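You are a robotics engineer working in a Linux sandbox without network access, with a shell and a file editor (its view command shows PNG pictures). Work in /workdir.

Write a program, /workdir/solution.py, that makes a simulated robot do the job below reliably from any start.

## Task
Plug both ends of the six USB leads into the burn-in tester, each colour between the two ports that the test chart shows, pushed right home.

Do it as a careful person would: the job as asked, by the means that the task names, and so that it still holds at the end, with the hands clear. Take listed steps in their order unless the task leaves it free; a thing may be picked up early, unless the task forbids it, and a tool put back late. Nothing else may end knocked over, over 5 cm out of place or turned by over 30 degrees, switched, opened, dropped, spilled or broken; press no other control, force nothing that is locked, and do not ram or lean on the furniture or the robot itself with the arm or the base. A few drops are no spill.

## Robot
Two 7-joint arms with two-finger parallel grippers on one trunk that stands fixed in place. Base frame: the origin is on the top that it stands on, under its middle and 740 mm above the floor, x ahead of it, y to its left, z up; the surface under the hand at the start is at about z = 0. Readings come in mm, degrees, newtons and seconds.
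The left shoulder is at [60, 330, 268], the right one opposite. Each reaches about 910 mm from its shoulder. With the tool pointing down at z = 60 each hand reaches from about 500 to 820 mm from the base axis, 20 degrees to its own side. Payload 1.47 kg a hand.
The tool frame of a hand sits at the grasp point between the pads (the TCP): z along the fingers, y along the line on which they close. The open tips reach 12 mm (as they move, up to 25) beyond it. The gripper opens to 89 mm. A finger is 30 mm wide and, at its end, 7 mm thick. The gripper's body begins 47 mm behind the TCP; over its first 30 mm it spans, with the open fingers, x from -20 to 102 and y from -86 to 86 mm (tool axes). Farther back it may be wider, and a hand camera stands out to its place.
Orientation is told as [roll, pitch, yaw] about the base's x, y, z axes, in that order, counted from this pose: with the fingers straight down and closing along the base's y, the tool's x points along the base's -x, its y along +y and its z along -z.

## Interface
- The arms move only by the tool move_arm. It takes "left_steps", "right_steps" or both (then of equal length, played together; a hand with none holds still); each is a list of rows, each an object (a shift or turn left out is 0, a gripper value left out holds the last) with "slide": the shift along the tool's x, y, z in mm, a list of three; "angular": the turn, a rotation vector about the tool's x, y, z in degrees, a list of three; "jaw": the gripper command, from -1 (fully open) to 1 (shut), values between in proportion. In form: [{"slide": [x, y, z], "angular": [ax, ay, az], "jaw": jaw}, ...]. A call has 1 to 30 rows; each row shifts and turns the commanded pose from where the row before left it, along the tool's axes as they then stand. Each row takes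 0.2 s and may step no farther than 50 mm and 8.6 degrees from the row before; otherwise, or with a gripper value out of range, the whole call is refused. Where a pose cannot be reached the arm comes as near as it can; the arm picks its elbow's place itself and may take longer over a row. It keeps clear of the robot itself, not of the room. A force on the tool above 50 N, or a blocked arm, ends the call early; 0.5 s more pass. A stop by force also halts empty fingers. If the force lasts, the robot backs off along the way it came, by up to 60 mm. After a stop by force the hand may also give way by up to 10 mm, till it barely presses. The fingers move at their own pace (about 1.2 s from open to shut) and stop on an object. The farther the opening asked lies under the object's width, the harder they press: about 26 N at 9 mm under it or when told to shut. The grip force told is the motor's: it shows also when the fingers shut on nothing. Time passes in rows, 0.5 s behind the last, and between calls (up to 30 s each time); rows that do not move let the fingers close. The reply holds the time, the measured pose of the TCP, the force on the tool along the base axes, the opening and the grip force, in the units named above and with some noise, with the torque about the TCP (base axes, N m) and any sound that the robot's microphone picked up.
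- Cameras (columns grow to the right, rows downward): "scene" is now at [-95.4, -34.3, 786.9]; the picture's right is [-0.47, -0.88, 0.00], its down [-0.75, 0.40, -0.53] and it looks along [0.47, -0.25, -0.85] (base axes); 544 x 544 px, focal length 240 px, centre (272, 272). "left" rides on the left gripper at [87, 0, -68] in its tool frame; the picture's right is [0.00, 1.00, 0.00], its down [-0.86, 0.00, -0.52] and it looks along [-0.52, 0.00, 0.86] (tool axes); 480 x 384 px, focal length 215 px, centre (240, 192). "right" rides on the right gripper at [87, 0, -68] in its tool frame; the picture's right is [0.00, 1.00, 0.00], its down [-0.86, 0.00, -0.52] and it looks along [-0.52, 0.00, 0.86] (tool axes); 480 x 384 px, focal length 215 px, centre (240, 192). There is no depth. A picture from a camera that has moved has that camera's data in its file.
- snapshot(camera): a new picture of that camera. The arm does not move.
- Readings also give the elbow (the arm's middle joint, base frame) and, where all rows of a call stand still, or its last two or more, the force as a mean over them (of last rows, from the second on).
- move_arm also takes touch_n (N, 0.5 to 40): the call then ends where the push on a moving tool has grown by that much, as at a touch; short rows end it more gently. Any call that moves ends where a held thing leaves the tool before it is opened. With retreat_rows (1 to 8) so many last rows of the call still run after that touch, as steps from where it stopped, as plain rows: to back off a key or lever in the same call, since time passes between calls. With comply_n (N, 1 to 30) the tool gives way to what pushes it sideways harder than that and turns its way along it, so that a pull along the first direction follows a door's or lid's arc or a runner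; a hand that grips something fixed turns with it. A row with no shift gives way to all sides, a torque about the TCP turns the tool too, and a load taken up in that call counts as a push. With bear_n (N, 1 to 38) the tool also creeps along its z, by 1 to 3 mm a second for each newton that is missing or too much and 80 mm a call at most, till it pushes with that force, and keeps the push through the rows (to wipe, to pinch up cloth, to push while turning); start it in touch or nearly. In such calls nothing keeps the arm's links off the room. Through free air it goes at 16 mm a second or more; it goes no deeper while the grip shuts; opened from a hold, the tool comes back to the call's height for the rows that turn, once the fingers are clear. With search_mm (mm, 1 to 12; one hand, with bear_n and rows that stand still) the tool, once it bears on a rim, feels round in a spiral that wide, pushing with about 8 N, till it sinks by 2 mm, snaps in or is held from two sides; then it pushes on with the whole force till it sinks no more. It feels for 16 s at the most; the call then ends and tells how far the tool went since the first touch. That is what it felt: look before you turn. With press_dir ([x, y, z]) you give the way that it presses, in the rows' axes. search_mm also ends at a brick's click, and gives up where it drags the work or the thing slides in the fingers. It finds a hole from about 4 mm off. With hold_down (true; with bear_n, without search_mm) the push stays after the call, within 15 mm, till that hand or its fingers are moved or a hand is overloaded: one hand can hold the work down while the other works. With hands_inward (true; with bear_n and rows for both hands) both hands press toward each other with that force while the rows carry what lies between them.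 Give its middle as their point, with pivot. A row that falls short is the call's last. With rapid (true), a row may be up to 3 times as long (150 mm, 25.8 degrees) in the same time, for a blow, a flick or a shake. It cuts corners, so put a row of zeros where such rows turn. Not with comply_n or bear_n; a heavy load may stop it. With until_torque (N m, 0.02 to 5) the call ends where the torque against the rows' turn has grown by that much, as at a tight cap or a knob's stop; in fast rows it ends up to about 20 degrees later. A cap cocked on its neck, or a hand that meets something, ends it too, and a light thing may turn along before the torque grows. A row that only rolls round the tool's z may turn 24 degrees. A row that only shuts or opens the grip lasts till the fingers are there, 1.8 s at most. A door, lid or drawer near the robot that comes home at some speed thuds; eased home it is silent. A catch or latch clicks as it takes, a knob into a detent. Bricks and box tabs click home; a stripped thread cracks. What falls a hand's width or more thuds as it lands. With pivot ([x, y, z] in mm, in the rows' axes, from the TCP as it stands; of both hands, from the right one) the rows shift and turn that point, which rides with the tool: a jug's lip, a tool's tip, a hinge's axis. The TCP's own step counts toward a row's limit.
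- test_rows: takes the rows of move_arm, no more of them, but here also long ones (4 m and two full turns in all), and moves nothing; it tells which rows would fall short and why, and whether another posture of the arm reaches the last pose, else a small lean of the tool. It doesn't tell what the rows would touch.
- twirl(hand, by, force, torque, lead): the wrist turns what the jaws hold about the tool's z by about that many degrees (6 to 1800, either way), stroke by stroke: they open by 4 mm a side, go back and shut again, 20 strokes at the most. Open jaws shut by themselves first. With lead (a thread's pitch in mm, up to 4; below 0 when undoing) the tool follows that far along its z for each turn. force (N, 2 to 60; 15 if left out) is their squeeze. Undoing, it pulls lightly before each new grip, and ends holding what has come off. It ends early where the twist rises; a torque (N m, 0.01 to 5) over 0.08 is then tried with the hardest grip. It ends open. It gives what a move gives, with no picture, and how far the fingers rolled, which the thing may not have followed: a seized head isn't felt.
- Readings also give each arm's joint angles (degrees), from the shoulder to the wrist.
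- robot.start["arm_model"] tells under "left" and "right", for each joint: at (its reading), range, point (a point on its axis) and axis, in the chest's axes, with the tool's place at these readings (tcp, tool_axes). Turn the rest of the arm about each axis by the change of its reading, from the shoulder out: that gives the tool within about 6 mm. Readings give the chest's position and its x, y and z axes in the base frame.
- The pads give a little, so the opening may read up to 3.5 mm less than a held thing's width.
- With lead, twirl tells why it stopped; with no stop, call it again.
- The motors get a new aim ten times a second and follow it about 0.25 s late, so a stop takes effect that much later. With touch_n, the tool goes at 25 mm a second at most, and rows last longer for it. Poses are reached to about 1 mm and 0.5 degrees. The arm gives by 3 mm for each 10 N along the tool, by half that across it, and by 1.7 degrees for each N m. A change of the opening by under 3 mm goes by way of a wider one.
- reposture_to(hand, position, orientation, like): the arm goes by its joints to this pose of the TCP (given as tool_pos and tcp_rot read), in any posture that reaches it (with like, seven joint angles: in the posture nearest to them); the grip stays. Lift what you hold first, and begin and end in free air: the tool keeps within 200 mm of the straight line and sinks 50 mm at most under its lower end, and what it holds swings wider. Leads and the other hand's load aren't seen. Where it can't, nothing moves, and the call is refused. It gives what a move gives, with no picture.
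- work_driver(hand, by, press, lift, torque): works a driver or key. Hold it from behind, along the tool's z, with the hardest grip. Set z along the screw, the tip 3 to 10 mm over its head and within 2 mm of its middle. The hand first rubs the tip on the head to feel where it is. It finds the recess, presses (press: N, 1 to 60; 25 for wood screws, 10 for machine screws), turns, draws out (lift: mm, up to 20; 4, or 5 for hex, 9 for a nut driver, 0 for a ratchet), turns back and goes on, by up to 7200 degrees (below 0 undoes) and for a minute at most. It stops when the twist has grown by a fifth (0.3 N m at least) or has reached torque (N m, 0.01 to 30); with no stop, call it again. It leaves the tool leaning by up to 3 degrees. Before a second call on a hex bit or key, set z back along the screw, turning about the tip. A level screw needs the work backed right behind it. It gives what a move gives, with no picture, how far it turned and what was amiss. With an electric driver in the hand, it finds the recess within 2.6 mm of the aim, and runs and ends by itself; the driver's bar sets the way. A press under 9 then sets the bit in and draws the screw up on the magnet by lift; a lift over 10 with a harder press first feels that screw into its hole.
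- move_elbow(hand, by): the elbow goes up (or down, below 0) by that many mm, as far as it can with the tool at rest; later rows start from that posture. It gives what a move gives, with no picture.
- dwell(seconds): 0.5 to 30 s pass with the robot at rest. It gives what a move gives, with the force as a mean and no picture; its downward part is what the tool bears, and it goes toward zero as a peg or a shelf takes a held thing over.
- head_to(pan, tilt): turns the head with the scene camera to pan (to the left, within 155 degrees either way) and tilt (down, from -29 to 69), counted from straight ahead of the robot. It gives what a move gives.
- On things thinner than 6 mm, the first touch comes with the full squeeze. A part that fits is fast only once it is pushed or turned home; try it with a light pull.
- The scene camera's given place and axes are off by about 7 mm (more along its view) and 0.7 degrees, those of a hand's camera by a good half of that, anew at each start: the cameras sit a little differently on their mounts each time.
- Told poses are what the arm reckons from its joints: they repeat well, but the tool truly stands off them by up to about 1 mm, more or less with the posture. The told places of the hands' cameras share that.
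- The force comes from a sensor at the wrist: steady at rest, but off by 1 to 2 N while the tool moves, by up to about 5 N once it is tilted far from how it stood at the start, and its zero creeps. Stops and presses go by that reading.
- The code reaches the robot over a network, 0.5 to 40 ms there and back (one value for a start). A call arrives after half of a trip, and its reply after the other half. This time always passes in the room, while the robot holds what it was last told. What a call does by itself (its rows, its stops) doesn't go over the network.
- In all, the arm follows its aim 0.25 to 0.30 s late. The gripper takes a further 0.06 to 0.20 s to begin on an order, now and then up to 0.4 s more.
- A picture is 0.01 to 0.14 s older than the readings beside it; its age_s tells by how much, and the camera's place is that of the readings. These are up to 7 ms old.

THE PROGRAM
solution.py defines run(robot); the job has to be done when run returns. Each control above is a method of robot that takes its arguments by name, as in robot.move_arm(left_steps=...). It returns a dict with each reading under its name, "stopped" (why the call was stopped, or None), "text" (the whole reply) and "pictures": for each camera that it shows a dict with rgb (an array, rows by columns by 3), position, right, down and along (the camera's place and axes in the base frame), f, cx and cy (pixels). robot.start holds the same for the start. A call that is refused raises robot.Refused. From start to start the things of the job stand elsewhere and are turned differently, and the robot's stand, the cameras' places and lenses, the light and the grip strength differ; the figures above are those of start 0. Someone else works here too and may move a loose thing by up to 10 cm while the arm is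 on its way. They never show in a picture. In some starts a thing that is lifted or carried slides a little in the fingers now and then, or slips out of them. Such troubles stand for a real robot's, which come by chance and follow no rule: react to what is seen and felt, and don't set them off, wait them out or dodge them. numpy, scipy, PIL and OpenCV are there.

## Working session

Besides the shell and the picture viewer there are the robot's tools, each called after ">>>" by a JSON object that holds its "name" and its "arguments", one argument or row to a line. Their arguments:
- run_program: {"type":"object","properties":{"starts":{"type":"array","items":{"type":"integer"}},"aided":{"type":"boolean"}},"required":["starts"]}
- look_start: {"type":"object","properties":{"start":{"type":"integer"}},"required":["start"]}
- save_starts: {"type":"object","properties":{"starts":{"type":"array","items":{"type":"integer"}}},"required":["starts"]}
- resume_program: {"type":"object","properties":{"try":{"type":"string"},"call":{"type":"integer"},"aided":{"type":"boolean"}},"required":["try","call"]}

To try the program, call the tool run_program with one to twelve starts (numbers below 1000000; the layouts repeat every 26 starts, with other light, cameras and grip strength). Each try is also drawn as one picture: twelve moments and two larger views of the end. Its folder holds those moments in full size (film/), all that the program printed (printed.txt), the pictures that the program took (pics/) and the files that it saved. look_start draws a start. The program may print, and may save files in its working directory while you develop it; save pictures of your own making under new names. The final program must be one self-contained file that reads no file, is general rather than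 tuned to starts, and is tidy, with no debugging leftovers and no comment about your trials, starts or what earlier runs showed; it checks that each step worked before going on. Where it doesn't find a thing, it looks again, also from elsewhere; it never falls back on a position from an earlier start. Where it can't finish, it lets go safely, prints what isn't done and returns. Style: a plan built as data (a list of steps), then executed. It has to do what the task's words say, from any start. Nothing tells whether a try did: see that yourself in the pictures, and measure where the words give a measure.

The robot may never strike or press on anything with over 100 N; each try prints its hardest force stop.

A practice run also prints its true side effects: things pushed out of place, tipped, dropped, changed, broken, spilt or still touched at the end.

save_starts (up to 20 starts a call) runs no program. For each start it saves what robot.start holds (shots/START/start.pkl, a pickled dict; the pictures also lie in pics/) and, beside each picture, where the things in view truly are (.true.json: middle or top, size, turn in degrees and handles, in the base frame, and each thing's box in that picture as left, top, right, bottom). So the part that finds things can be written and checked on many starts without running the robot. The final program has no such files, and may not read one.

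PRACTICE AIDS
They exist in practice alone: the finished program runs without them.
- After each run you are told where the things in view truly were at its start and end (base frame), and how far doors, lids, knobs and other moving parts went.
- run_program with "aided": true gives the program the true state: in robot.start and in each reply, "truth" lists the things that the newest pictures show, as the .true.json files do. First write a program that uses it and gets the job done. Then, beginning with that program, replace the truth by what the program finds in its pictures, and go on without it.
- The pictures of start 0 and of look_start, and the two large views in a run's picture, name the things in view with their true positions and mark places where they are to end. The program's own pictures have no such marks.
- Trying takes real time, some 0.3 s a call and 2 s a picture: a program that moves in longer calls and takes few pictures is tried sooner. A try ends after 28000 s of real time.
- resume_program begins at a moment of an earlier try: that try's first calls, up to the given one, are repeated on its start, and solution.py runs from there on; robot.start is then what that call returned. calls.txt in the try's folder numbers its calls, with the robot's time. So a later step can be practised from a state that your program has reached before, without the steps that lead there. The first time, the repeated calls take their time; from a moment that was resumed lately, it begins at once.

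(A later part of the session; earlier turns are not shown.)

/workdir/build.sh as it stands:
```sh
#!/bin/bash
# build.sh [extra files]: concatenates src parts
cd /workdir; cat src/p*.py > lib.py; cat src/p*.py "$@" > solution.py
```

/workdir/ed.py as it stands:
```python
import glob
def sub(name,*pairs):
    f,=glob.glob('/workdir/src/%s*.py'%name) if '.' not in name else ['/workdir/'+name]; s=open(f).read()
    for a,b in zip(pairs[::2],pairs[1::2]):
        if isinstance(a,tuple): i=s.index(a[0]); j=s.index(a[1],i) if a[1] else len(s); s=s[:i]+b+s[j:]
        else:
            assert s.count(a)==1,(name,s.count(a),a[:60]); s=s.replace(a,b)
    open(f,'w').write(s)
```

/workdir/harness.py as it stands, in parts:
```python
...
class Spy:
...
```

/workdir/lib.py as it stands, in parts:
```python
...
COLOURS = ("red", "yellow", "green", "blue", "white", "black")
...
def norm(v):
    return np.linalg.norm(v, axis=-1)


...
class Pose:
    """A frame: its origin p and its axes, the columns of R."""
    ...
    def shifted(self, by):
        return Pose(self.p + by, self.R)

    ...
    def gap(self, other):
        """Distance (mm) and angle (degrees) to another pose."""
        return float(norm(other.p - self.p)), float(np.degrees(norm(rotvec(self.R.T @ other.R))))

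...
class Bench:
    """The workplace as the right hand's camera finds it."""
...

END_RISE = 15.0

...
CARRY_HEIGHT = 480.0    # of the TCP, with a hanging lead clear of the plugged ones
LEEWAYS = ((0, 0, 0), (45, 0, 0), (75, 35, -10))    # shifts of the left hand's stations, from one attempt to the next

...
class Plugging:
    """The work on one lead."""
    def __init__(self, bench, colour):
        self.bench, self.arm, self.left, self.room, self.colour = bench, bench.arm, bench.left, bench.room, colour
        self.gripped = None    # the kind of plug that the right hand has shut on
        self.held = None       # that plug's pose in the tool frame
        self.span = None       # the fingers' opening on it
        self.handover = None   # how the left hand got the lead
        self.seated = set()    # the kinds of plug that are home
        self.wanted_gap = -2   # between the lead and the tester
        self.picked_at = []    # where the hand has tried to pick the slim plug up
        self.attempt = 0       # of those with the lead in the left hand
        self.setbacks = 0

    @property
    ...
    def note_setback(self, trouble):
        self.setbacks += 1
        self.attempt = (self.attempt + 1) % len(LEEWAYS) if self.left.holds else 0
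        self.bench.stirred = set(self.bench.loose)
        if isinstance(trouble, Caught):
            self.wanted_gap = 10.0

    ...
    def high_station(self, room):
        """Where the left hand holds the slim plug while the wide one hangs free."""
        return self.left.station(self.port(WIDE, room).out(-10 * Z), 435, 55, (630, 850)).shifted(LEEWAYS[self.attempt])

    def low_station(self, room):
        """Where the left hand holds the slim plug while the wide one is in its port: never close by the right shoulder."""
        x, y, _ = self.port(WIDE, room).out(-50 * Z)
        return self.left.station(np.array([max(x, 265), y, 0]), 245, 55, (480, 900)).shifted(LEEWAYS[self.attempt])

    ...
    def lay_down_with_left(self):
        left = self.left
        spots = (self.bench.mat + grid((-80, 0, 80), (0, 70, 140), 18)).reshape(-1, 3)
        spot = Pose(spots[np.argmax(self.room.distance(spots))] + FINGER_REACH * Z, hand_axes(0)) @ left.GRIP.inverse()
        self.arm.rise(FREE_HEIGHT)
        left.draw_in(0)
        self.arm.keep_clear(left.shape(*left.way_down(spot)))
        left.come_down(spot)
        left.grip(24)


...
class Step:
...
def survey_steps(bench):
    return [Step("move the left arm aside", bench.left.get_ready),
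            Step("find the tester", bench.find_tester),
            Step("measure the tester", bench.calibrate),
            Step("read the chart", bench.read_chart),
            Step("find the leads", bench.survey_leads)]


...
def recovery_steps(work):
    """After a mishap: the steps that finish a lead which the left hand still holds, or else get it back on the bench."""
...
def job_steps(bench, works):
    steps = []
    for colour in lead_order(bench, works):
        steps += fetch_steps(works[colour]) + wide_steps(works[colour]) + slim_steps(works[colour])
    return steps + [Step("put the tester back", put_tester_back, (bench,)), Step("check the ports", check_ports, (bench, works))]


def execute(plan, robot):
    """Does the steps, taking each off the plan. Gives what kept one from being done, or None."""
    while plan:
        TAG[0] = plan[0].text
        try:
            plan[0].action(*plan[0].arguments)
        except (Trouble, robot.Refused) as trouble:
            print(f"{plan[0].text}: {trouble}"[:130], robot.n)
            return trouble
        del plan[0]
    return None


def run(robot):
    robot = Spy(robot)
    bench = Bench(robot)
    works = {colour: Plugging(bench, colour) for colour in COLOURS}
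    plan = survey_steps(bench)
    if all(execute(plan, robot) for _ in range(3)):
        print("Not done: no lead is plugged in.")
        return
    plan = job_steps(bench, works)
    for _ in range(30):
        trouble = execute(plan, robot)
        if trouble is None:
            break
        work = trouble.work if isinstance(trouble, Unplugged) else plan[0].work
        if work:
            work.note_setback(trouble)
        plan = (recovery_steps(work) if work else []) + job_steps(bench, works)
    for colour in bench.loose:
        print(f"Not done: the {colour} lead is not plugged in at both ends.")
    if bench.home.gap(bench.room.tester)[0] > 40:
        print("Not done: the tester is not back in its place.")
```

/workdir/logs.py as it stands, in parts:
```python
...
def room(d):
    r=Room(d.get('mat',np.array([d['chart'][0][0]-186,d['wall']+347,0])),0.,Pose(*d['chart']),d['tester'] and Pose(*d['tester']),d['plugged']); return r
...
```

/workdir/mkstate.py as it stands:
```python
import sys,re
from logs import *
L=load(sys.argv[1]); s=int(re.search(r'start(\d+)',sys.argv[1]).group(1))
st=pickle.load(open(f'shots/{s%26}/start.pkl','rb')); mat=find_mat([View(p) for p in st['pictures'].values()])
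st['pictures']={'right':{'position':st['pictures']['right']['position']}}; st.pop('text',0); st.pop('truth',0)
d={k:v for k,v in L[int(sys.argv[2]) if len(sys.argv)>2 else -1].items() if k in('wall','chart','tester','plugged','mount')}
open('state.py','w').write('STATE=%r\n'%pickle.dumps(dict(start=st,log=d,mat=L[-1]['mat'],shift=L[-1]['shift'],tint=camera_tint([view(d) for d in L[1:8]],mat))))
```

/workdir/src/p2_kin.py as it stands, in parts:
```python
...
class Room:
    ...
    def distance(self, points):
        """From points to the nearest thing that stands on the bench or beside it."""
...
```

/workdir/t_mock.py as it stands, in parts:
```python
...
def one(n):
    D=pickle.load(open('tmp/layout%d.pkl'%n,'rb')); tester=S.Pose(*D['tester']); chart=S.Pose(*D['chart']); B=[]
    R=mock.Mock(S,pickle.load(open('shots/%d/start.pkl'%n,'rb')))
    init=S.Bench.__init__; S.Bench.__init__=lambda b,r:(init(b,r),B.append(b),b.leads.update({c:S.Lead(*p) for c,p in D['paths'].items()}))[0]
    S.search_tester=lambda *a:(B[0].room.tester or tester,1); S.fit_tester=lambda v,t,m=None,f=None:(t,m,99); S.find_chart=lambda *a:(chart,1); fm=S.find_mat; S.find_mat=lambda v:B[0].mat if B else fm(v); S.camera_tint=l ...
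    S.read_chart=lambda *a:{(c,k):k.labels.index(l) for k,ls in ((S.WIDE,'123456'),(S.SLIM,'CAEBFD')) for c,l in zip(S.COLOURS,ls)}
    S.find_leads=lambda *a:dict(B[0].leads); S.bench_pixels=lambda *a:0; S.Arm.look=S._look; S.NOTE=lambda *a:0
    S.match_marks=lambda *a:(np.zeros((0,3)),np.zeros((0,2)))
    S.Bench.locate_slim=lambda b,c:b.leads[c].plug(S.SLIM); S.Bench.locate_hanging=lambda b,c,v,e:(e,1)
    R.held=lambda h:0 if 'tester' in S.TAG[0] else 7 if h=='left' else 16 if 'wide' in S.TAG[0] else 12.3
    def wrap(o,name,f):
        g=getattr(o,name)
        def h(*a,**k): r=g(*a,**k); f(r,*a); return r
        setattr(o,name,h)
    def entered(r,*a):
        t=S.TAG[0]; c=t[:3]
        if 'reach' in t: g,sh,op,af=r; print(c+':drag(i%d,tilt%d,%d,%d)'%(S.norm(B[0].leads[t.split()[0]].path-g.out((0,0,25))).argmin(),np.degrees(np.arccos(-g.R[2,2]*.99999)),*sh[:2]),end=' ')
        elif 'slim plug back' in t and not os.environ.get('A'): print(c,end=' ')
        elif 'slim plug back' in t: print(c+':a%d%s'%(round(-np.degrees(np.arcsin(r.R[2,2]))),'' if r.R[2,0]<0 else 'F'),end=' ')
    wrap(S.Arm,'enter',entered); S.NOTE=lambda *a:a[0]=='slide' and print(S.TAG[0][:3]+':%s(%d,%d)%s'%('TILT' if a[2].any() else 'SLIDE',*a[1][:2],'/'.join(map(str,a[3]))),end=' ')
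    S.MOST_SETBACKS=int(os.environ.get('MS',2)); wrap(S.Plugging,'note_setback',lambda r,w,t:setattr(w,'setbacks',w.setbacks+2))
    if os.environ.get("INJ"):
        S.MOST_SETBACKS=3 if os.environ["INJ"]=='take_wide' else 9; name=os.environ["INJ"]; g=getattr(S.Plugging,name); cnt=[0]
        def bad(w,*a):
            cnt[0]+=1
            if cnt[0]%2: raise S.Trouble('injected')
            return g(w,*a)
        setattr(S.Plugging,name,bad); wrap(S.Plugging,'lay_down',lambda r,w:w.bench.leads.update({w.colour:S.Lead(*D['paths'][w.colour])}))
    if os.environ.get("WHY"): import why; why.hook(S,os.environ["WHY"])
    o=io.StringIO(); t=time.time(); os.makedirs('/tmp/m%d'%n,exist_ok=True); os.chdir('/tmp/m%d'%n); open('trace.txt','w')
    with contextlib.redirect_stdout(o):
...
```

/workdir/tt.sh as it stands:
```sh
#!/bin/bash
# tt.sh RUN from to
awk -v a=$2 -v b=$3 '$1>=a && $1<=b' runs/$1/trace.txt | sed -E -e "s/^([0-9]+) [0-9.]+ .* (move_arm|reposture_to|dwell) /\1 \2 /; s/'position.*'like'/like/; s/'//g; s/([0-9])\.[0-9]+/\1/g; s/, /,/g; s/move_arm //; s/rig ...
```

```bash
cd /workdir; ./tt.sh 045_start208 694 712 210; cat src/p6a_leads.py
```

```text
694 {L2,R2} -> [242,-550,43] [-4,-15,172] q [-25,-3,-22,154,-11,44,-30] F [0,-0,-0] w 0 L [278,-319,81] [0,-1,0] 0 [67,40,3,91,14,32,50]   
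695 {L2,R2} -> [241,-555,43] [-4,-15,172] q [-26,-2,-22,153,-11,44,-31] F [1,-1,-0] w 0 L [278,-314,81] [1,-1,-0] 0 [67,39,3,92,15,32,49]   
696 {L30} -> [240,-555,44] [-4,-15,172] q [-26,-2,-22,153,-11,44,-31] F [1,-1,-0] w 0 L [207,-85,396] [-0,-0,-0] 0 [81,-21,-12,116,6,68,-40]   
697 {L21} -> [240,-555,44] [-4,-15,172] q [-26,-2,-22,153,-11,44,-31] F [1,-1,-0] w 0 L [181,-76,511] [0,-0,-0] 0 [63,-44,4,159,-14,-26,-75]   
698 {L1} -> [240,-556,44] [-4,-15,172] q [-26,-2,-22,153,-11,44,-31] F [0,-1,-0] w 0 L [181,-76,511] [0,-0,-0] 24 [63,-44,4,159,-13,-26,-75]   
699 RP {like: [-14,-43,3,159,6,-26,-93]} -> [241,-555,44] [-4,-15,172] q [-26,-2,-22,153,-11,44,-31] F [1,-0,-0] w 0 L [471,430,510] [0,-0,-0] 24 [-15,-44,2,160,3,-26,-91]   
700 {R1} -> [240,-557,43] [-3,-15,172] q [-26,-2,-22,153,-11,44,-31] F [0,-3,-1] w 24   
701 {R4} -> [248,-559,102] [-4,-15,172] q [-25,-11,-21,149,-12,56,-30] F [1,-0,-0] w 24   
702 {L1} -> [248,-559,102] [-4,-15,172] q [-25,-11,-21,149,-12,57,-30] F [0,-0,-0] w 24 L [471,429,510] [0,-0,-0] 24 [-15,-44,3,160,4,-26,-91]   
703 {R6} -> [294,-532,279] [-3,-15,172] q [-22,-20,-13,126,-8,89,-25] F [0,-0,-0] w 24   
704 RP {like: [-29,-33,-0,138,-0,74,-29]} -> [329,-482,279] [0,-0,-180] q [-30,-33,0,138,0,75,-30] F [1,-0,-0] w 24   
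705 {R4} -> [253,-439,272] [0,-0,180] q [-29,-53,0,150,0,83,-29] F [-0,-0,-0] w 24   
707 {R9} -> [256,-445,273] [-0,0,-130] q [-14,-53,-11,150,-9,83,-70] F [0,-1,-0] w 24   
709 {R15} -> [256,-432,273] [0,0,130] q [-44,-55,11,150,9,84,12] F [1,-0,-0] w 24   
711 {R10} -> [514,-175,233] [-0,15,180] q [-36,-13,54,129,8,45,14] F [1,-1,-0] w 24   
# ---------------------------------------------------------------- seeing the leads

def ramp(x, low, high):
    return np.clip((x - low) / (high - low), 0, 1)


def camera_tint(views, mat):
    """The colour cast of a camera, from the grey mat."""
    points = mat + grid(np.arange(-160, 161, 8.0), np.arange(-270, 271, 8.0))
    rgb = np.concatenate([view.sample(points)[view.shows(points)] for view in views]) + 1
    return np.median(rgb / rgb[:, 1:2], axis=0).astype(np.float32)


def bench_pixels(view, room):
    """1 where a picture shows the bench's top, 0 where the hand, the tester, the chart or the wall is before it."""
    rays = view.ray(grid(np.arange(view.rgb.shape[1]), np.arange(view.rgb.shape[0]))[..., :2]).astype(np.float32)
    hidden = (rays[..., 2] > -0.1) | (view.pose.p[1] - rays[..., 1] * view.pose.p[2] / np.minimum(rays[..., 2], -0.1) < room.wall_y + 8)
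    for pose, low, high in ((room.tester, (-121.5, -61.5, -50), (121.5, 61.5, 1)), (room.chart, (-213, -4, -3), (213, 310, 1))):
        origin, local = pose.into(view.pose.p), rays @ pose.R + 1e-9
        a, b = (low - origin) / local, (high - origin) / local
        hidden |= np.maximum(np.minimum(a, b).max(2), 0) < np.maximum(a, b).min(2)
    return view.free * ~hidden


def likeness(view, colour, tint, size):
    """How much each pixel looks like a lead of that colour, 0 to 1; `size` pixels is about a plug's length."""
    rgb = cv2.GaussianBlur(view.rgb, (0, 0), 0.6)
    rgb = rgb / (1 + (tint - 1) * ramp(rgb.min(2, keepdims=True), 250, 215))
    r, g, b = np.moveaxis(rgb / (rgb.max(2, keepdims=True) + 8), -1, 0)
    if colour == "red":
        like = ramp(r - g - 0.7 * np.abs(g - b), 0.14, 0.42)
    elif colour == "yellow":
        like = ramp(np.minimum(g - b - 1.3 * (r - g), 2 * (r - g) + 0.3), 0.04, 0.26) * ramp(r - b, 0.15, 0.35)
    elif colour == "green":
        like = ramp(g - np.maximum(r, b) - 0.4 * np.maximum(b - r, 0), 0.06, 0.24)
    elif colour == "blue":
        like = ramp(b - np.maximum(r, g), 0.03, 0.3)
    else:
        light, square = rgb[..., 1] + 4, np.ones((int(size), int(size)))
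        wipe, stricter = (cv2.MORPH_OPEN, np.maximum) if colour == "white" else (cv2.MORPH_CLOSE, np.minimum)
        filled = light[tuple(ndimage.distance_transform_edt(view.bench == 0, None, False, True))]
        usual = cv2.medianBlur(np.minimum(filled, 255).astype(np.uint8), 2 * int(size) + 1) + 0.5
        ground = np.where(view.bench > 0, stricter(usual, cv2.morphologyEx(filled, wipe, square)), cv2.morphologyEx(light, wipe, square))
        tinted = np.maximum.reduce([r - b, 2 * (b - r), 2 * (g - r), 1.5 * (r - g)])
        like = ramp(tinted, 0.45, 0.22) * ramp(light / ground, *((1.08, 1.4) if colour == "white" else (0.9, 0.62)))
    return (like * view.free).astype(np.float32)


def paleness(view, tint):
    """Where a white thing might be; lit from the side, it is as grey as the wall."""
    rgb = cv2.GaussianBlur(view.rgb, (0, 0), 0.6) / tint + 1
    return np.float32(0.4 * ramp(rgb.min(2) / rgb.max(2), 0.55, 0.7) * ramp(rgb[..., 1] / np.median(rgb[..., 1]), 0.6, 0.85) * view.free)


LEAD_POINTS = 69    # about 4 mm apart
END = {SLIM: 0, WIDE: LEAD_POINTS - 1}


@dataclass
class Lead:
    """A loose lead as it lies."""
    path: np.ndarray     # from the middle of the slim plug's body to that of the wide one's
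    shown: np.ndarray    # how well its colour shows along the path

    def plug(self, kind):
        """A plug's rough pose."""
        path = self.path if kind is SLIM else self.path[::-1]
        return Pose(path[0], turn(Z, heading(path[0] - path[6]))) @ Pose(kind.body[0] / 2 * X)

    def discs(self):
        """Rows of centre and radius of discs that cover it."""
        rows = [np.c_[self.path, np.full(LEAD_POINTS, CABLE_RADIUS)]]
        for kind in (SLIM, WIDE):
            radius = kind.body[1] / 2
            rows += [[np.r_[self.plug(kind).out(x * X), radius]] for x in np.linspace(4 - kind.body[0], kind.shell[0] - 5, 5)]
        return np.concatenate(rows)

    def gap_to(self, tester):
        """How far it stays from the tester's outline; below 0 it lies under it."""
        return box_distance(tester.into(self.path)[:, :2], -TESTER_SIZE[:2] / 2, TESTER_SIZE[:2] / 2).min()

    def lies_under(self, other):
        near = cdist(self.path, other.path) < 5
        return bool(near.any() and self.shown[near.any(1)].min() / np.median(self.shown + 0.05)
                    < other.shown[near.any(0)].min() / np.median(other.shown + 0.05))

    def dragged(self, index, shift):
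        """How it comes to lie when one of its points is drawn along: stiff near the fingers, trailing beyond."""
        path, stiff = self.path + shift, 11
        for tail in (np.arange(index - stiff, -1, -1), np.arange(index + stiff, LEAD_POINTS)):
            if len(tail) > 3:
                knee = path[tail[0]]
                link = path[tail[-1]] - knee
                before = wrap(heading(link) - heading(-shift))
                after = 2 * np.degrees(np.arctan(np.tan(np.radians(before) / 2) * np.exp(-norm(shift) / (norm(link) + 30))))
                path[tail] = knee + (path[tail] - knee) @ turn(Z, np.clip(after - before, -50, 50)).T
        return Lead(path, self.shown)


def plug_pattern(kind, angle, step):
    """Weights that answer to a plug lying flat with that heading, and not to a mere cable or patch."""
    x, y, _ = np.moveaxis(grid(*[np.arange(-36, 36.1, step)] * 2) @ turn(Z, angle), -1, 0)
    length, width, _ = np.array(kind.body) / 2
    body = np.maximum(np.abs(x) - length, np.abs(y) - width)
    tail = np.maximum(np.abs(x + length + 9) - 9, np.abs(y) - 2.5)
    inside = ramp(body, 1, -1) + ramp(tail, 1, -1) * ramp(body, -1, 1)
    around = ramp(np.minimum(body, tail - 1), 1, 3) * ramp(np.minimum(body, tail), 9, 7) * (np.abs(y) > 4)
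    return (inside / inside.sum() - around / around.sum()).astype(np.float32)


def grid_graph(cost, step):
    """The graph of hops between the cells of a map of the cost for each mm."""
    index, hops = np.arange(cost.size).reshape(cost.shape)[2:-2, 2:-2].ravel(), []
    for down, right in ((0, 1), (1, 0), (1, 1), (1, -1), (1, 2), (1, -2), (2, 1), (2, -1)):
        other = index + down * cost.shape[1] + right
        hops.append((np.hypot(down, right) * step * (cost.flat[index] + cost.flat[other]) / 2, index, other))
    weights, first, second = map(np.concatenate, zip(*hops))
    return sparse.csr_matrix((weights, (first, second)), (cost.size, cost.size))


def lead_trails(like, filled, seen, points):
    """Ways from a plug along a cable to a plug in a map of a colour's likeness, with their merits, the best first.

    A way may run on where nothing is seen. `filled` is the map that plugs are looked for in.
    """
    step, (rows, columns) = points[0, 1, 0] - points[0, 0, 0], like.shape
    plug = np.max([cv2.filter2D(filled, -1, plug_pattern(kind, angle, step)) for kind in END for angle in range(0, 360, 15)], 0).ravel()
    cost, flat = np.where(seen, 1.1 - np.minimum(2 * like, 0.8 + 0.2 * like), 0.4), points.reshape(-1, 3)
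    graphs = [grid_graph(cost + toll * seen * (like < 0.1), step) for toll in (0, 8)]    # the toll bars short cuts across a curled lead
    peaks = np.flatnonzero((plug == ndimage.maximum_filter(plug.reshape(rows, columns), 15).ravel()) & (plug > 0.25))
    found = []
    for graph, start in product(graphs, peaks[np.argsort(-plug[peaks])][:6]):
        spent, before = dijkstra(graph, False, start, True, limit=160)
        before = np.where(before < 0, np.arange(like.size), before)
        length, back = norm(flat - flat[before]), before
        for _ in range(9):
            length, back = length + length[back], back[back]
        merit = plug[start] + np.where(seen.ravel(), plug, 0.1) - spent / 130 - np.maximum(np.abs(length - 272) - 12, 0) / 60
        trail = [int(np.argmax(merit))]
        while trail[-1] != start:
            trail.append(before[trail[-1]])
        found.append((merit.max(), flat[trail]))
    return sorted(found, key=lambda pair: -pair[0])


def evened(path):
    """A way of grid points made smooth, with evenly spaced points."""
    path = ndimage.gaussian_filter1d(np.pad(path, ((8, 8), (0, 0)), "reflect", reflect_type="odd"), 2, axis=0)[8:-8]
    along = np.r_[0, np.cumsum(norm(np.diff(path, axis=0)))]
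    return np.column_stack([np.interp(np.linspace(0, along[-1], LEAD_POINTS), along, values) for values in path.T])


def fit_ends(evidence, path):
    """Fits the slim plug to a way's start and the wide one to its end. Gives the way between them and their merit."""
    rough, merits = Lead(evened(path), None), 0.0
    for kind in END:
        start = rough.plug(kind)
        places = start.out(grid(np.arange(-10, 17, 2.0), (-2, 0, 2)).reshape(-1, 3))
        pose, merit = climb(plug_merit(evidence, kind, 0.1), kind, places, np.tile(start.R, (len(places), 1, 1)), ((3, 8, 1.4, 1.7), (2, 8, 0.8, 1.0)))
        middle, rear = pose.out(np.outer((-0.5, -1), kind.body[0] * X)) * (1, 1, 0) + path[0] * Z
        if merit > 0.35:
            path = np.r_[np.linspace(middle, rear, 6), path[np.argmin(norm(path[:30] - rear)) + 2:]]
        path, merits = path[::-1], merits + max(merit, 0.2)
    return evened(path), merits


def find_leads(views, colours, tint, room, before, decoys):
    """The loose leads of some colours, from pictures of the whole bench.

    One seen before is unlikely to have swapped ends. `decoys` holds for each colour some discs that only look like it.
    """
    points = grid(np.arange(-30, room.mat[0] + 340, 2.0), np.arange(room.wall_y, room.mat[1] + 397, 2.0), 4.0)
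    weights = [(view.sample(points, view.bench) > 0.99) * (300 / norm(points - view.pose.p)) ** 6 for view in views]
    shaded = box_distance(room.tester.into(points)[..., :2], -TESTER_SIZE[:2] / 2, TESTER_SIZE[:2] / 2) < 18
    total, furnished, leads = sum(weights), replace(room, tester=None).distance(points) < 5, {}

    def read(image, path):
        return ndimage.map_coordinates(image, (path - points[0, 0]).T[1::-1] / 2, order=1)

    for colour in colours:
        evidence = [Evidence(view, likeness(view, colour, tint, 22)) for view in views]
        like = sum(weight * item.view.sample(points, item.like) for item, weight in zip(evidence, weights)) / (total + 1e-3)
        doubtful = np.any([furnished] + [norm(points - centre) < radius for centre, radius in decoys[colour]], 0)
        like = filled = np.float32(like * (1 - 0.7 * doubtful))
        if colour == "black":    # the glossy top of a black plug looks grey
            filled = np.where(shaded, 0.6 * like, cv2.morphologyEx(like, cv2.MORPH_CLOSE, cv2.getStructuringElement(cv2.MORPH_ELLIPSE, (11, 11))))
        trails, bulk, found = lead_trails(like, filled, total > 0.01, points), cv2.GaussianBlur(filled, (0, 0), 4), []
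        for i, (merit, trail) in enumerate(trails):
            if merit > max(0, trails[0][0] - 0.5) and all(cdist(trail[[0, -1]], other[[0, -1]]).min(1).max() > 8 for _, other in trails[:i]):
                for path, fit in (fit_ends(evidence, trail), fit_ends(evidence, trail[::-1])):
                    swapped = colour in before and norm(path[::-1] - before[colour].path).mean() < min(150, norm(path - before[colour].path).mean())
                    found.append((merit + 2 * fit + read(bulk, path[[0, -1]]) @ (-0.5, 0.5) - swapped, path))
        if found:
            path = max(found, key=lambda pair: pair[0])[1]
            leads[colour] = Lead(path, read(like, path))
    return leads
```

```bash
cd /workdir; export OMP_NUM_THREADS=1 OPENBLAS_NUM_THREADS=1; pkill -f t_mock; cat > e1.py <<'E'
from ed import sub
sub('p2',"between[:, :2] = 10 * (between[:, :2] - 24 * (room.other_arm[1] <= 40))    # the shoulder","between[:, :2] *= 10    # the shoulder")
sub('p8a',"END_RISE + 4","END_RISE + 8")
E
python e1.py && ./build.sh harness.py && timeout 570 python t_mock.py 4 15 0 9 19 3 5 8 2>&1 | cut -c1-420
```

```text
4 [cpu 75 t 1532 gap 13] bla:TILT(60,60)20/20/-15 bla whi:drag(i23,tilt25,200,20) whi yel blu gre:drag(i20,tilt6,100,-20) gre:drag(i1,tilt7,60,-20) gre:drag(i1,tilt0,140,-20) gre red:TILT(1,-165)27/4/-15 red:drag(i11,tilt0,-60,-140) red put:SLIDE(-61,105)27/4/-15
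15 [cpu 69 t 1342 gap 13] bla:drag(i23,tilt0,80,-120) bla yel blu gre red:TILT(-31,-134)20/4/-15 red:drag(i17,tilt0,120,140) red whi:SLIDE(-20,45)20/4/-15 whi:drag(i0,tilt25,60,60) whi put:SLIDE(50,90)42/20/-30
0 [cpu 33 t 1011 gap 13] blu whi gre yel:drag(i11,tilt0,40,60) yel bla:TILT(-27,135)4/20/-15 bla red:TILT(-6,-240)4/4/-15 red put:SLIDE(33,105)20/4/-15
9 [cpu 54 t 1077 gap 13] bla:drag(i5,tilt25,100,-20) bla whi yel:drag(i50,tilt0,100,160) yel:drag(i1,tilt0,40,-20) yel gre blu:drag(i5,tilt25,160,0) blu red:TILT(-5,-105)27/4/-15 red put:SLIDE(5,105)20/4/-15
19 [cpu 34 t 1213 gap 13] blu gre whi:drag(i1,tilt0,80,80) whi yel bla:TILT(-11,135)4/20/-15 bla red:TILT(-6,-225)20/4/-15 red:drag(i8,tilt0,100,80) red put:SLIDE(18,90)20/4/0
3 [cpu 17 t 945 gap 13] whi blu gre yel bla red:TILT(-16,-45)20/20/-30 red put:SLIDE(16,45)20/20/-30
5 [cpu 22 t 920 gap 13] whi:drag(i8,tilt6,80,40) whi yel bla gre blu red:TILT(28,-101)20/20/-30 red put:SLIDE(-28,101)20/20/-30
8 [cpu 33 t 999 gap 13] red whi yel:drag(i14,tilt0,60,60) yel blu gre bla:TILT(-5,105)20/20/-15 bla:drag(i23,tilt0,140,-100) bla put:SLIDE(5,-105)20/20/-15
```

```bash
cd /workdir; grep -h "^slide" runs/04[1245]*/notes.txt | sed -E 's/^slide \[[^]]*\] //' | sort | uniq -c; grep -A9 "^slide.*False  True\] (.*, 4," runs/04[25]*/notes.txt | grep -v start223 | cut -c6-17,28-110 | head -24
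```

```text
      3 [ True False] (20, 20, -15)
      8 [ True False] (20, 4, -15)
      2 [ True False] (27, 20, -30)
      3 [ True False] (27, 4, -15)
      2 [ True False] (4, 4, -15)
      1 [ True False] (42, 4, -15)
      1 [ True False] (42, 4, -30)
      1 [ True False] (42, 4, 0)
      7 [False  True] (20, 20, -15)
     14 [False  True] (20, 4, -15)
      1 [False  True] (27, 4, -15)
      3 [False  True] (4, 20, -15)
      1 [False  True] (4, 4, -15)
      1 [False  True] (42, 4, 0)
     10 [False False] (20, 20, -15)
      2 [False False] (20, 20, -30)
      1 [False False] (20, 20, 0)
     16 [False False] (20, 4, -15)
      1 [False False] (20, 4, 0)
      1 [False False] (27, 4, -15)
      2 [False False] (4, 20, -15)
      2 [False False] (42, 4, -15)
042_start175:slide [-56.  97.   0.] [False  True] (42, 4, 0)
042_start175-  [ 7. -4.] [1. 0.] [1. 4.] [-18.  22.] 1.1  
042_start175-  [-6. -8.] [-2. 16.] [7. 8.] [-20.  26.] 1.8  
042_start175-  [-25. -27.] [-2. 16.] [6. 8.] [-20.  24.] 1.7  
042_start175-  [-44. -46.] [-1. 16.] [6. 8.] [-19.  24.] 1.8  
042_start175-  [-61. -63.] [-1. 16.] [6. 9.] [-19.  24.] 1.9  
042_start175-  [-78. -80.] [-0. 18.] [4. 8.] [-19.  25.] 1.6  
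042_start175-  [-81. -82.] [-0. 16.] [4. 8.] [-19.  25.] 1.9  
042_start175-  [-81. -81.] [1. 8.] [ 0. -5.] [-20.  22.] 1.5  
042_start175-slid [-1.6  1.1  2.1] 2
```

```bash
cd /workdir; export OMP_NUM_THREADS=1 OPENBLAS_NUM_THREADS=1; cat > e1.py <<'E'
from ed import sub
sub('p8a',"END_RISE + 8","END_RISE + 7","END_RISE = 15.0","END_RISE = 14.0")
sub('t_mock.py',"if cnt[0]%2: raise","if cnt[0]%int(os.environ.get('K',2)) and (not a or a[0].name==os.environ.get('KIND','slim')): raise",
"S.MOST_SETBACKS=3 if os.environ[\"INJ\"]=='take_wide' else 9","S.MOST_SETBACKS=27")
E
python e1.py && ./build.sh harness.py && (for k in 3 4; do K=$k INJ=take_slim timeout 200 python t_mock.py 7 3 2>&1 | grep -v "^[a-z]* lead: take the slim plug back: injected" | cut -c1-220; done;  K=4 INJ=take_wide timeout 200 python t_mock.py 7 3 2>&1 | grep -v "^[a-z]* lead: take the h.*: injected" | cut -c1-220)
```

```text
7 [cpu 26 t 970 gap 13] yel:drag(i20,tilt0,60,-20) yellow lead: take the slim plug back: injected 141
yel bla:drag(i8,tilt0,40,20) black lead: take the slim plug back: injected 257
bla blue lead: take the slim plug back: injected 347
blu green lead: take the slim plug back: injected 431
gre white lead: take the slim plug back: injected 519
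whi red:SLIDE(-17,-15)20/20/-15 red lead: take the slim plug back: injected 634
red CRASH red lead: get the tester out of the way ^^^
  File "/workdir/solution.py", line 2082, in ports_in_reach
    return self.arm.could_enter(self.unplug_ways(room, *self.seated), room, least=2.5)
                                ~~~~~~~~~~~~~~~~^^^^^^^^^^^^^^^^^^^^
TypeError: Plugging.unplug_ways() takes 3 positional arguments but 4 were given
3 [cpu 19 t 951 gap 13] white lead: take the slim plug back: injected 108
whi blue lead: take the slim plug back: injected 193
blu green lead: take the slim plug back: injected 279
gre yellow lead: take the slim plug back: injected 374
yel black lead: take the slim plug back: injected 464
bla red:TILT(-16,-45)20/20/-30 red lead: take the slim plug back: injected 598
red CRASH red lead: get the tester out of the way ^^^
  File "/workdir/solution.py", line 2082, in ports_in_reach
    return self.arm.could_enter(self.unplug_ways(room, *self.seated), room, least=2.5)
                                ~~~~~~~~~~~~~~~~^^^^^^^^^^^^^^^^^^^^
TypeError: Plugging.unplug_ways() takes 3 positional arguments but 4 were given
7 [cpu 57 t 1382 gap 13] yel:drag(i20,tilt0,60,-20) yellow lead: take the slim plug back: injected 141
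yellow lead: unplug it: the fingers missed the wide plug 147
yellow lead: take the hanging wide plug: the arm has no room for it 151
yellow lead: take the hanging wide plug: the arm has no room for it 154
bla:drag(i8,tilt0,40,0) bla blue lead: take the slim plug back: injected 320
blue lead: unplug it: the fingers missed the wide plug 329
blu green lead: take the slim plug back: injected 439
green lead: unplug it: the fingers missed the wide plug 445
gre white lead: take the slim plug back: injected 561
white lead: unplug it: the fingers missed the wide plug 567
whi red:SLIDE(-17,-15)20/20/-15 red lead: take the slim plug back: injected 721
red lead: unplug it: the fingers missed the wide plug 727
red lead: take the hanging wide plug: the arm has no room for it 731
red lead: take the hanging wide plug: the arm has no room for it 734
yel:drag(i17,tilt0,60,-40) yel:drag(i0,tilt25,60,-20) yel red lead: take the slim plug back: injected 939
Not done: the red lead is not plugged in at both ends.
3 [cpu 29 t 1274 gap 13] white lead: take the slim plug back: injected 108
white lead: unplug it: the fingers missed the wide plug 116
whi blue lead: take the slim plug back: injected 228
blue lead: unplug it: the fingers missed the wide plug 234
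blu green lead: take the slim plug back: injected 354
green lead: unplug it: the fingers missed the wide plug 360
gre yellow lead: take the slim plug back: injected 484
yellow lead: unplug it: the fingers missed the wide plug 490
yel black lead: take the slim plug back: injected 611
black lead: unplug it: the fingers missed the wide plug 617
bla red:TILT(-16,-45)20/20/-30 red lead: take the slim plug back: injected 788
red lead: unplug it: the fingers missed the wide plug 797
red CRASH red lead: get the tester out of the way ^^^
  File "/workdir/solution.py", line 2082, in ports_in_reach
    return self.arm.could_enter(self.unplug_ways(room, *self.seated), room, least=2.5)
                                ~~~~~~~~~~~~~~~~^^^^^^^^^^^^^^^^^^^^
TypeError: Plugging.unplug_ways() takes 3 positional arguments but 4 were given
7 [cpu 49 t 1392 gap 9] yel:drag(i20,tilt0,60,-20) yellow lead: take the hanging wide plug: injected 117
bla:drag(i8,tilt0,40,0) bla blue lead: take the hanging wide plug: injected 257
gre white lead: take the hanging wide plug: injected 400
red:SLIDE(-17,-15)20/20/-15 red yel:drag(i0,tilt25,60,-20) yellow lead: take the hanging wide plug: injected 596
whi blue lead: take the hanging wide plug: injected 710
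yel:drag(i0,tilt25,60,-20) yel blu:drag(i1,tilt0,-20,40) blue lead: take the hanging wide plug: injected 898
Not done: the blue lead is not plugged in at both ends.
3 [cpu 46 t 1860 gap 13] white lead: take the hanging wide plug: injected 81
blu green lead: take the hanging wide plug: injected 201
yel black lead: take the hanging wide plug: injected 356
red:TILT(-16,-45)20/20/-30 red white lead: take the hanging wide plug: injected 557
gre bla:TILT(-43,90)20/20/-30 black lead: take the hanging wide plug: injected 748
whi:TILT(13,-75)20/20/-15 whi:drag(i1,tilt0,80,60) whi bla:TILT(2,75)20/20/-15 bla:drag(i1,tilt0,40,-60) black lead: take the hanging wide plug: injected 1029
black lead: let go of it: the left arm fell short of its way 1040
black lead: let go of it: the left arm fell short of its way 1043
black lead: let go of it: the left arm fell short of its way 1053
black lead: let go of it: the left arm fell short of its way 1056
black lead: let go of it: the left arm fell short of its way 1066
black lead: let go of it: the left arm fell short of its way 1069
black lead: let go of it: the left arm fell short of its way 1079
black lead: let go of it: the left arm fell short of its way 1082
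black lead: let go of it: the left arm fell short of its way 1092
black lead: let go of it: the left arm fell short of its way 1095
black lead: let go of it: the left arm fell short of its way 1105
black lead: let go of it: the left arm fell short of its way 1108
Not done: the black lead is not plugged in at both ends.
Not done: the tester is not back in its place.
```

```bash
cd /workdir; export OMP_NUM_THREADS=1 OPENBLAS_NUM_THREADS=1; cat > e1.py <<'E'
from ed import sub
sub('p8c',"LEEWAYS = ((0, 0, 0), (45, 0, 0), (75, 35, -10))    # shifts of the left hand's stations, from one attempt to the next",
"LEEWAYS = (0, 55, -35)  # how much farther ahead the left hand stands in each attempt, if the right arm has found no room",
"(630, 850)).shifted(LEEWAYS[self.attempt])","(630, 850)).shifted(self.leeway * X)",
"(480, 900)).shifted(LEEWAYS[self.attempt])","(480, 900)).shifted(self.leeway * X)",
"        self.setbacks = 0\n","        self.leeway = 0\n        self.setbacks = 0\n",
"if self.left.holds else 0\n","if self.left.holds else 0\n        self.leeway = LEEWAYS[self.attempt] if isinstance(trouble, NoWay) else 0\n",
"""        spot = Pose(spots[np.argmax(self.room.distance(spots))] +""","""        merits = np.minimum(self.room.distance(spots), 720 - norm(spots - left.model.base))
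        spot = Pose(spots[np.argmax(merits)] +""")
sub('p9',("def execute",None),
'''def execute(plan, robot):
    """Does the steps, taking each off the plan. Gives the one that could not be done and the reason, or None."""
    while plan:
        step = plan[0]
        TAG[0] = step.text
        try:
            step.action(*step.arguments)
        except (Trouble, robot.Refused, ValueError) as trouble:    # the last comes from a fit with too little to go on
            print(f"{step.text}: {trouble}"[:130], robot.n)
            return step, trouble
        del plan[0]
    return None


def run(robot):
    robot = Spy(robot)
    bench = Bench(robot)
    works = {colour: Plugging(bench, colour) for colour in COLOURS}
    survey, recovery = survey_steps(bench), []
    if all(execute(survey, robot) for _ in range(3)):
        print("Not done: no lead is plugged in.")
        return
    for _ in range(MOST_MISHAPS):
        mishap = execute(recovery, robot) or execute(job_steps(bench, works), robot)
        if mishap is None:
            break
        step, trouble = mishap
        work = trouble.work if isinstance(trouble, Unplugged) else step.work
        if work:
            work.note_setback(trouble)
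        recovery = recovery_steps(work) if work else [Step("measure the tester", bench.check_tester)]
    for colour in bench.loose:
        print(f"Not done: the {colour} lead is not plugged in at both ends.")
    if bench.home.gap(bench.room.tester)[0] > 40:
        print("Not done: the tester is not back in its place.")
''')
sub('t_mock.py',"16 if 'wide' in S.TAG[0] else","16 if 'wide' in S.TAG[0] or 'unplug' in S.TAG[0] else","if cnt[0]%int(os.environ.get('K',2)) and","if cnt[0]<14 and cnt[0]%int(os.environ.get('K',2)) and")
E
python e1.py && ./build.sh harness.py && (for k in 4; do K=$k INJ=take_slim timeout 200 python t_mock.py 7 3 2>&1 | grep -v "^[a-z]* lead: take the slim plug back: injected" | cut -c1-220; done;  K=4 INJ=push_home timeout 300 python t_mock.py 7 3 0 19 2>&1 | cut -c1-220)
```

```text
7 [cpu 1 t 79 gap 99] CRASH find the leads Traceback (most recent call last):
  File "/workdir/t_mock.py", line 34, in one
    try: S.run(R)
         ~~~~~^^^
  File "/workdir/solution.py", line 2473, in run
    for _ in range(MOST_MISHAPS):
                   ^^^^^^^^^^^^
NameError: name 'MOST_MISHAPS' is not defined
3 [cpu 1 t 82 gap 99] CRASH find the leads Traceback (most recent call last):
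  File "/workdir/t_mock.py", line 34, in one
    try: S.run(R)
         ~~~~~^^^
  File "/workdir/solution.py", line 2473, in run
    for _ in range(MOST_MISHAPS):
                   ^^^^^^^^^^^^
NameError: name 'MOST_MISHAPS' is not defined
7 [cpu 1 t 79 gap 99] CRASH find the leads Traceback (most recent call last):
  File "/workdir/t_mock.py", line 34, in one
    try: S.run(R)
         ~~~~~^^^
  File "/workdir/solution.py", line 2473, in run
    for _ in range(MOST_MISHAPS):
                   ^^^^^^^^^^^^
NameError: name 'MOST_MISHAPS' is not defined
3 [cpu 1 t 82 gap 99] CRASH find the leads Traceback (most recent call last):
  File "/workdir/t_mock.py", line 34, in one
    try: S.run(R)
         ~~~~~^^^
  File "/workdir/solution.py", line 2473, in run
    for _ in range(MOST_MISHAPS):
                   ^^^^^^^^^^^^
NameError: name 'MOST_MISHAPS' is not defined
0 [cpu 1 t 58 gap 99] CRASH find the leads Traceback (most recent call last):
  File "/workdir/t_mock.py", line 34, in one
    try: S.run(R)
         ~~~~~^^^
  File "/workdir/solution.py", line 2473, in run
    for _ in range(MOST_MISHAPS):
                   ^^^^^^^^^^^^
NameError: name 'MOST_MISHAPS' is not defined
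19 [cpu 1 t 101 gap 99] CRASH find the leads Traceback (most recent call last):
  File "/workdir/t_mock.py", line 34, in one
    try: S.run(R)
         ~~~~~^^^
  File "/workdir/solution.py", line 2473, in run
    for _ in range(MOST_MISHAPS):
                   ^^^^^^^^^^^^
NameError: name 'MOST_MISHAPS' is not defined
```

```bash
cd /workdir; export OMP_NUM_THREADS=1 OPENBLAS_NUM_THREADS=1; python - <<'E'
from ed import sub
sub('p9',"MOST_SETBACKS = 9    # with one lead\n","MOST_SETBACKS = 9    # with one lead\nMOST_MISHAPS = 30    # in all\n")
E
./build.sh harness.py && (for k in 4; do K=$k INJ=take_slim timeout 200 python t_mock.py 7 3 2>&1 | grep -v "^[a-z]* lead: take the slim plug back: injected" | cut -c1-220; done;  K=4 INJ=push_home timeout 300 python t_mock.py 7 3 0 19 2>&1 | sed 's/lead: push the slim plug home: injected/INJ/' | cut -c1-220)
```

```text
7 [cpu 55 t 1385 gap 9] yel:drag(i20,tilt0,60,-20) yellow lead: take the slim plug back: injected 141
blu green lead: take the slim plug back: injected 292
bla:drag(i8,tilt0,60,-20) bla red:SLIDE(-17,-15)20/20/-15 red lead: take the slim plug back: injected 514
whi:drag(i11,tilt0,20,-100) whi yel:drag(i17,tilt0,60,-40) yel:drag(i0,tilt25,60,-20) yellow lead: take the slim plug back: injected 774
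yel red gre
3 [cpu 34 t 1567 gap 13] white lead: take the slim plug back: injected 108
blu green lead: take the slim plug back: injected 270
yel black lead: take the slim plug back: injected 450
red:TILT(-16,-45)20/20/-30 red bla:TILT(-43,90)20/20/-30 black lead: take the slim plug back: injected 712
bla gre whi:TILT(-2,-75)20/20/-15 whi put:SLIDE(61,30)20/20/-15
7 [cpu 47 t 1390 gap 9] yel:drag(i20,tilt0,60,-20) yel yellow INJ 150
blu gre green INJ 311
bla:drag(i8,tilt0,60,-20) bla red:SLIDE(-17,-15)20/20/-15 red red INJ 541
whi:drag(i11,tilt0,20,-100) whi yel:drag(i0,tilt25,60,-20) yel red gre
3 [cpu 32 t 1599 gap 13] whi white INJ 121
blu gre green INJ 294
yel bla black INJ 478
red:TILT(-16,-45)20/20/-30 red bla:TILT(-43,90)20/20/-30 bla whi:TILT(-2,-75)20/20/-15 whi gre put:SLIDE(61,30)20/20/-15
0 [cpu 43 t 1633 gap 13] blu blue INJ 102
whi gre green INJ 276
yel:drag(i11,tilt0,60,60) yel bla:TILT(-27,120)4/20/-15 bla black INJ 531
red:TILT(-6,-225)20/4/-15 red gre bla:TILT(-24,225)20/4/-15 bla blu put:SLIDE(57,-120)20/20/-15
19 [cpu 41 t 1837 gap 13] blu blue INJ 118
gre whi white INJ 328
yel bla:TILT(-26,135)4/20/0 bla black INJ 561
red:TILT(-21,-225)20/4/-15 red:drag(i8,tilt0,60,180) red bla:TILT(6,225)20/4/-15 bla blu whi:TILT(42,-120)20/20/-15 whi
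```

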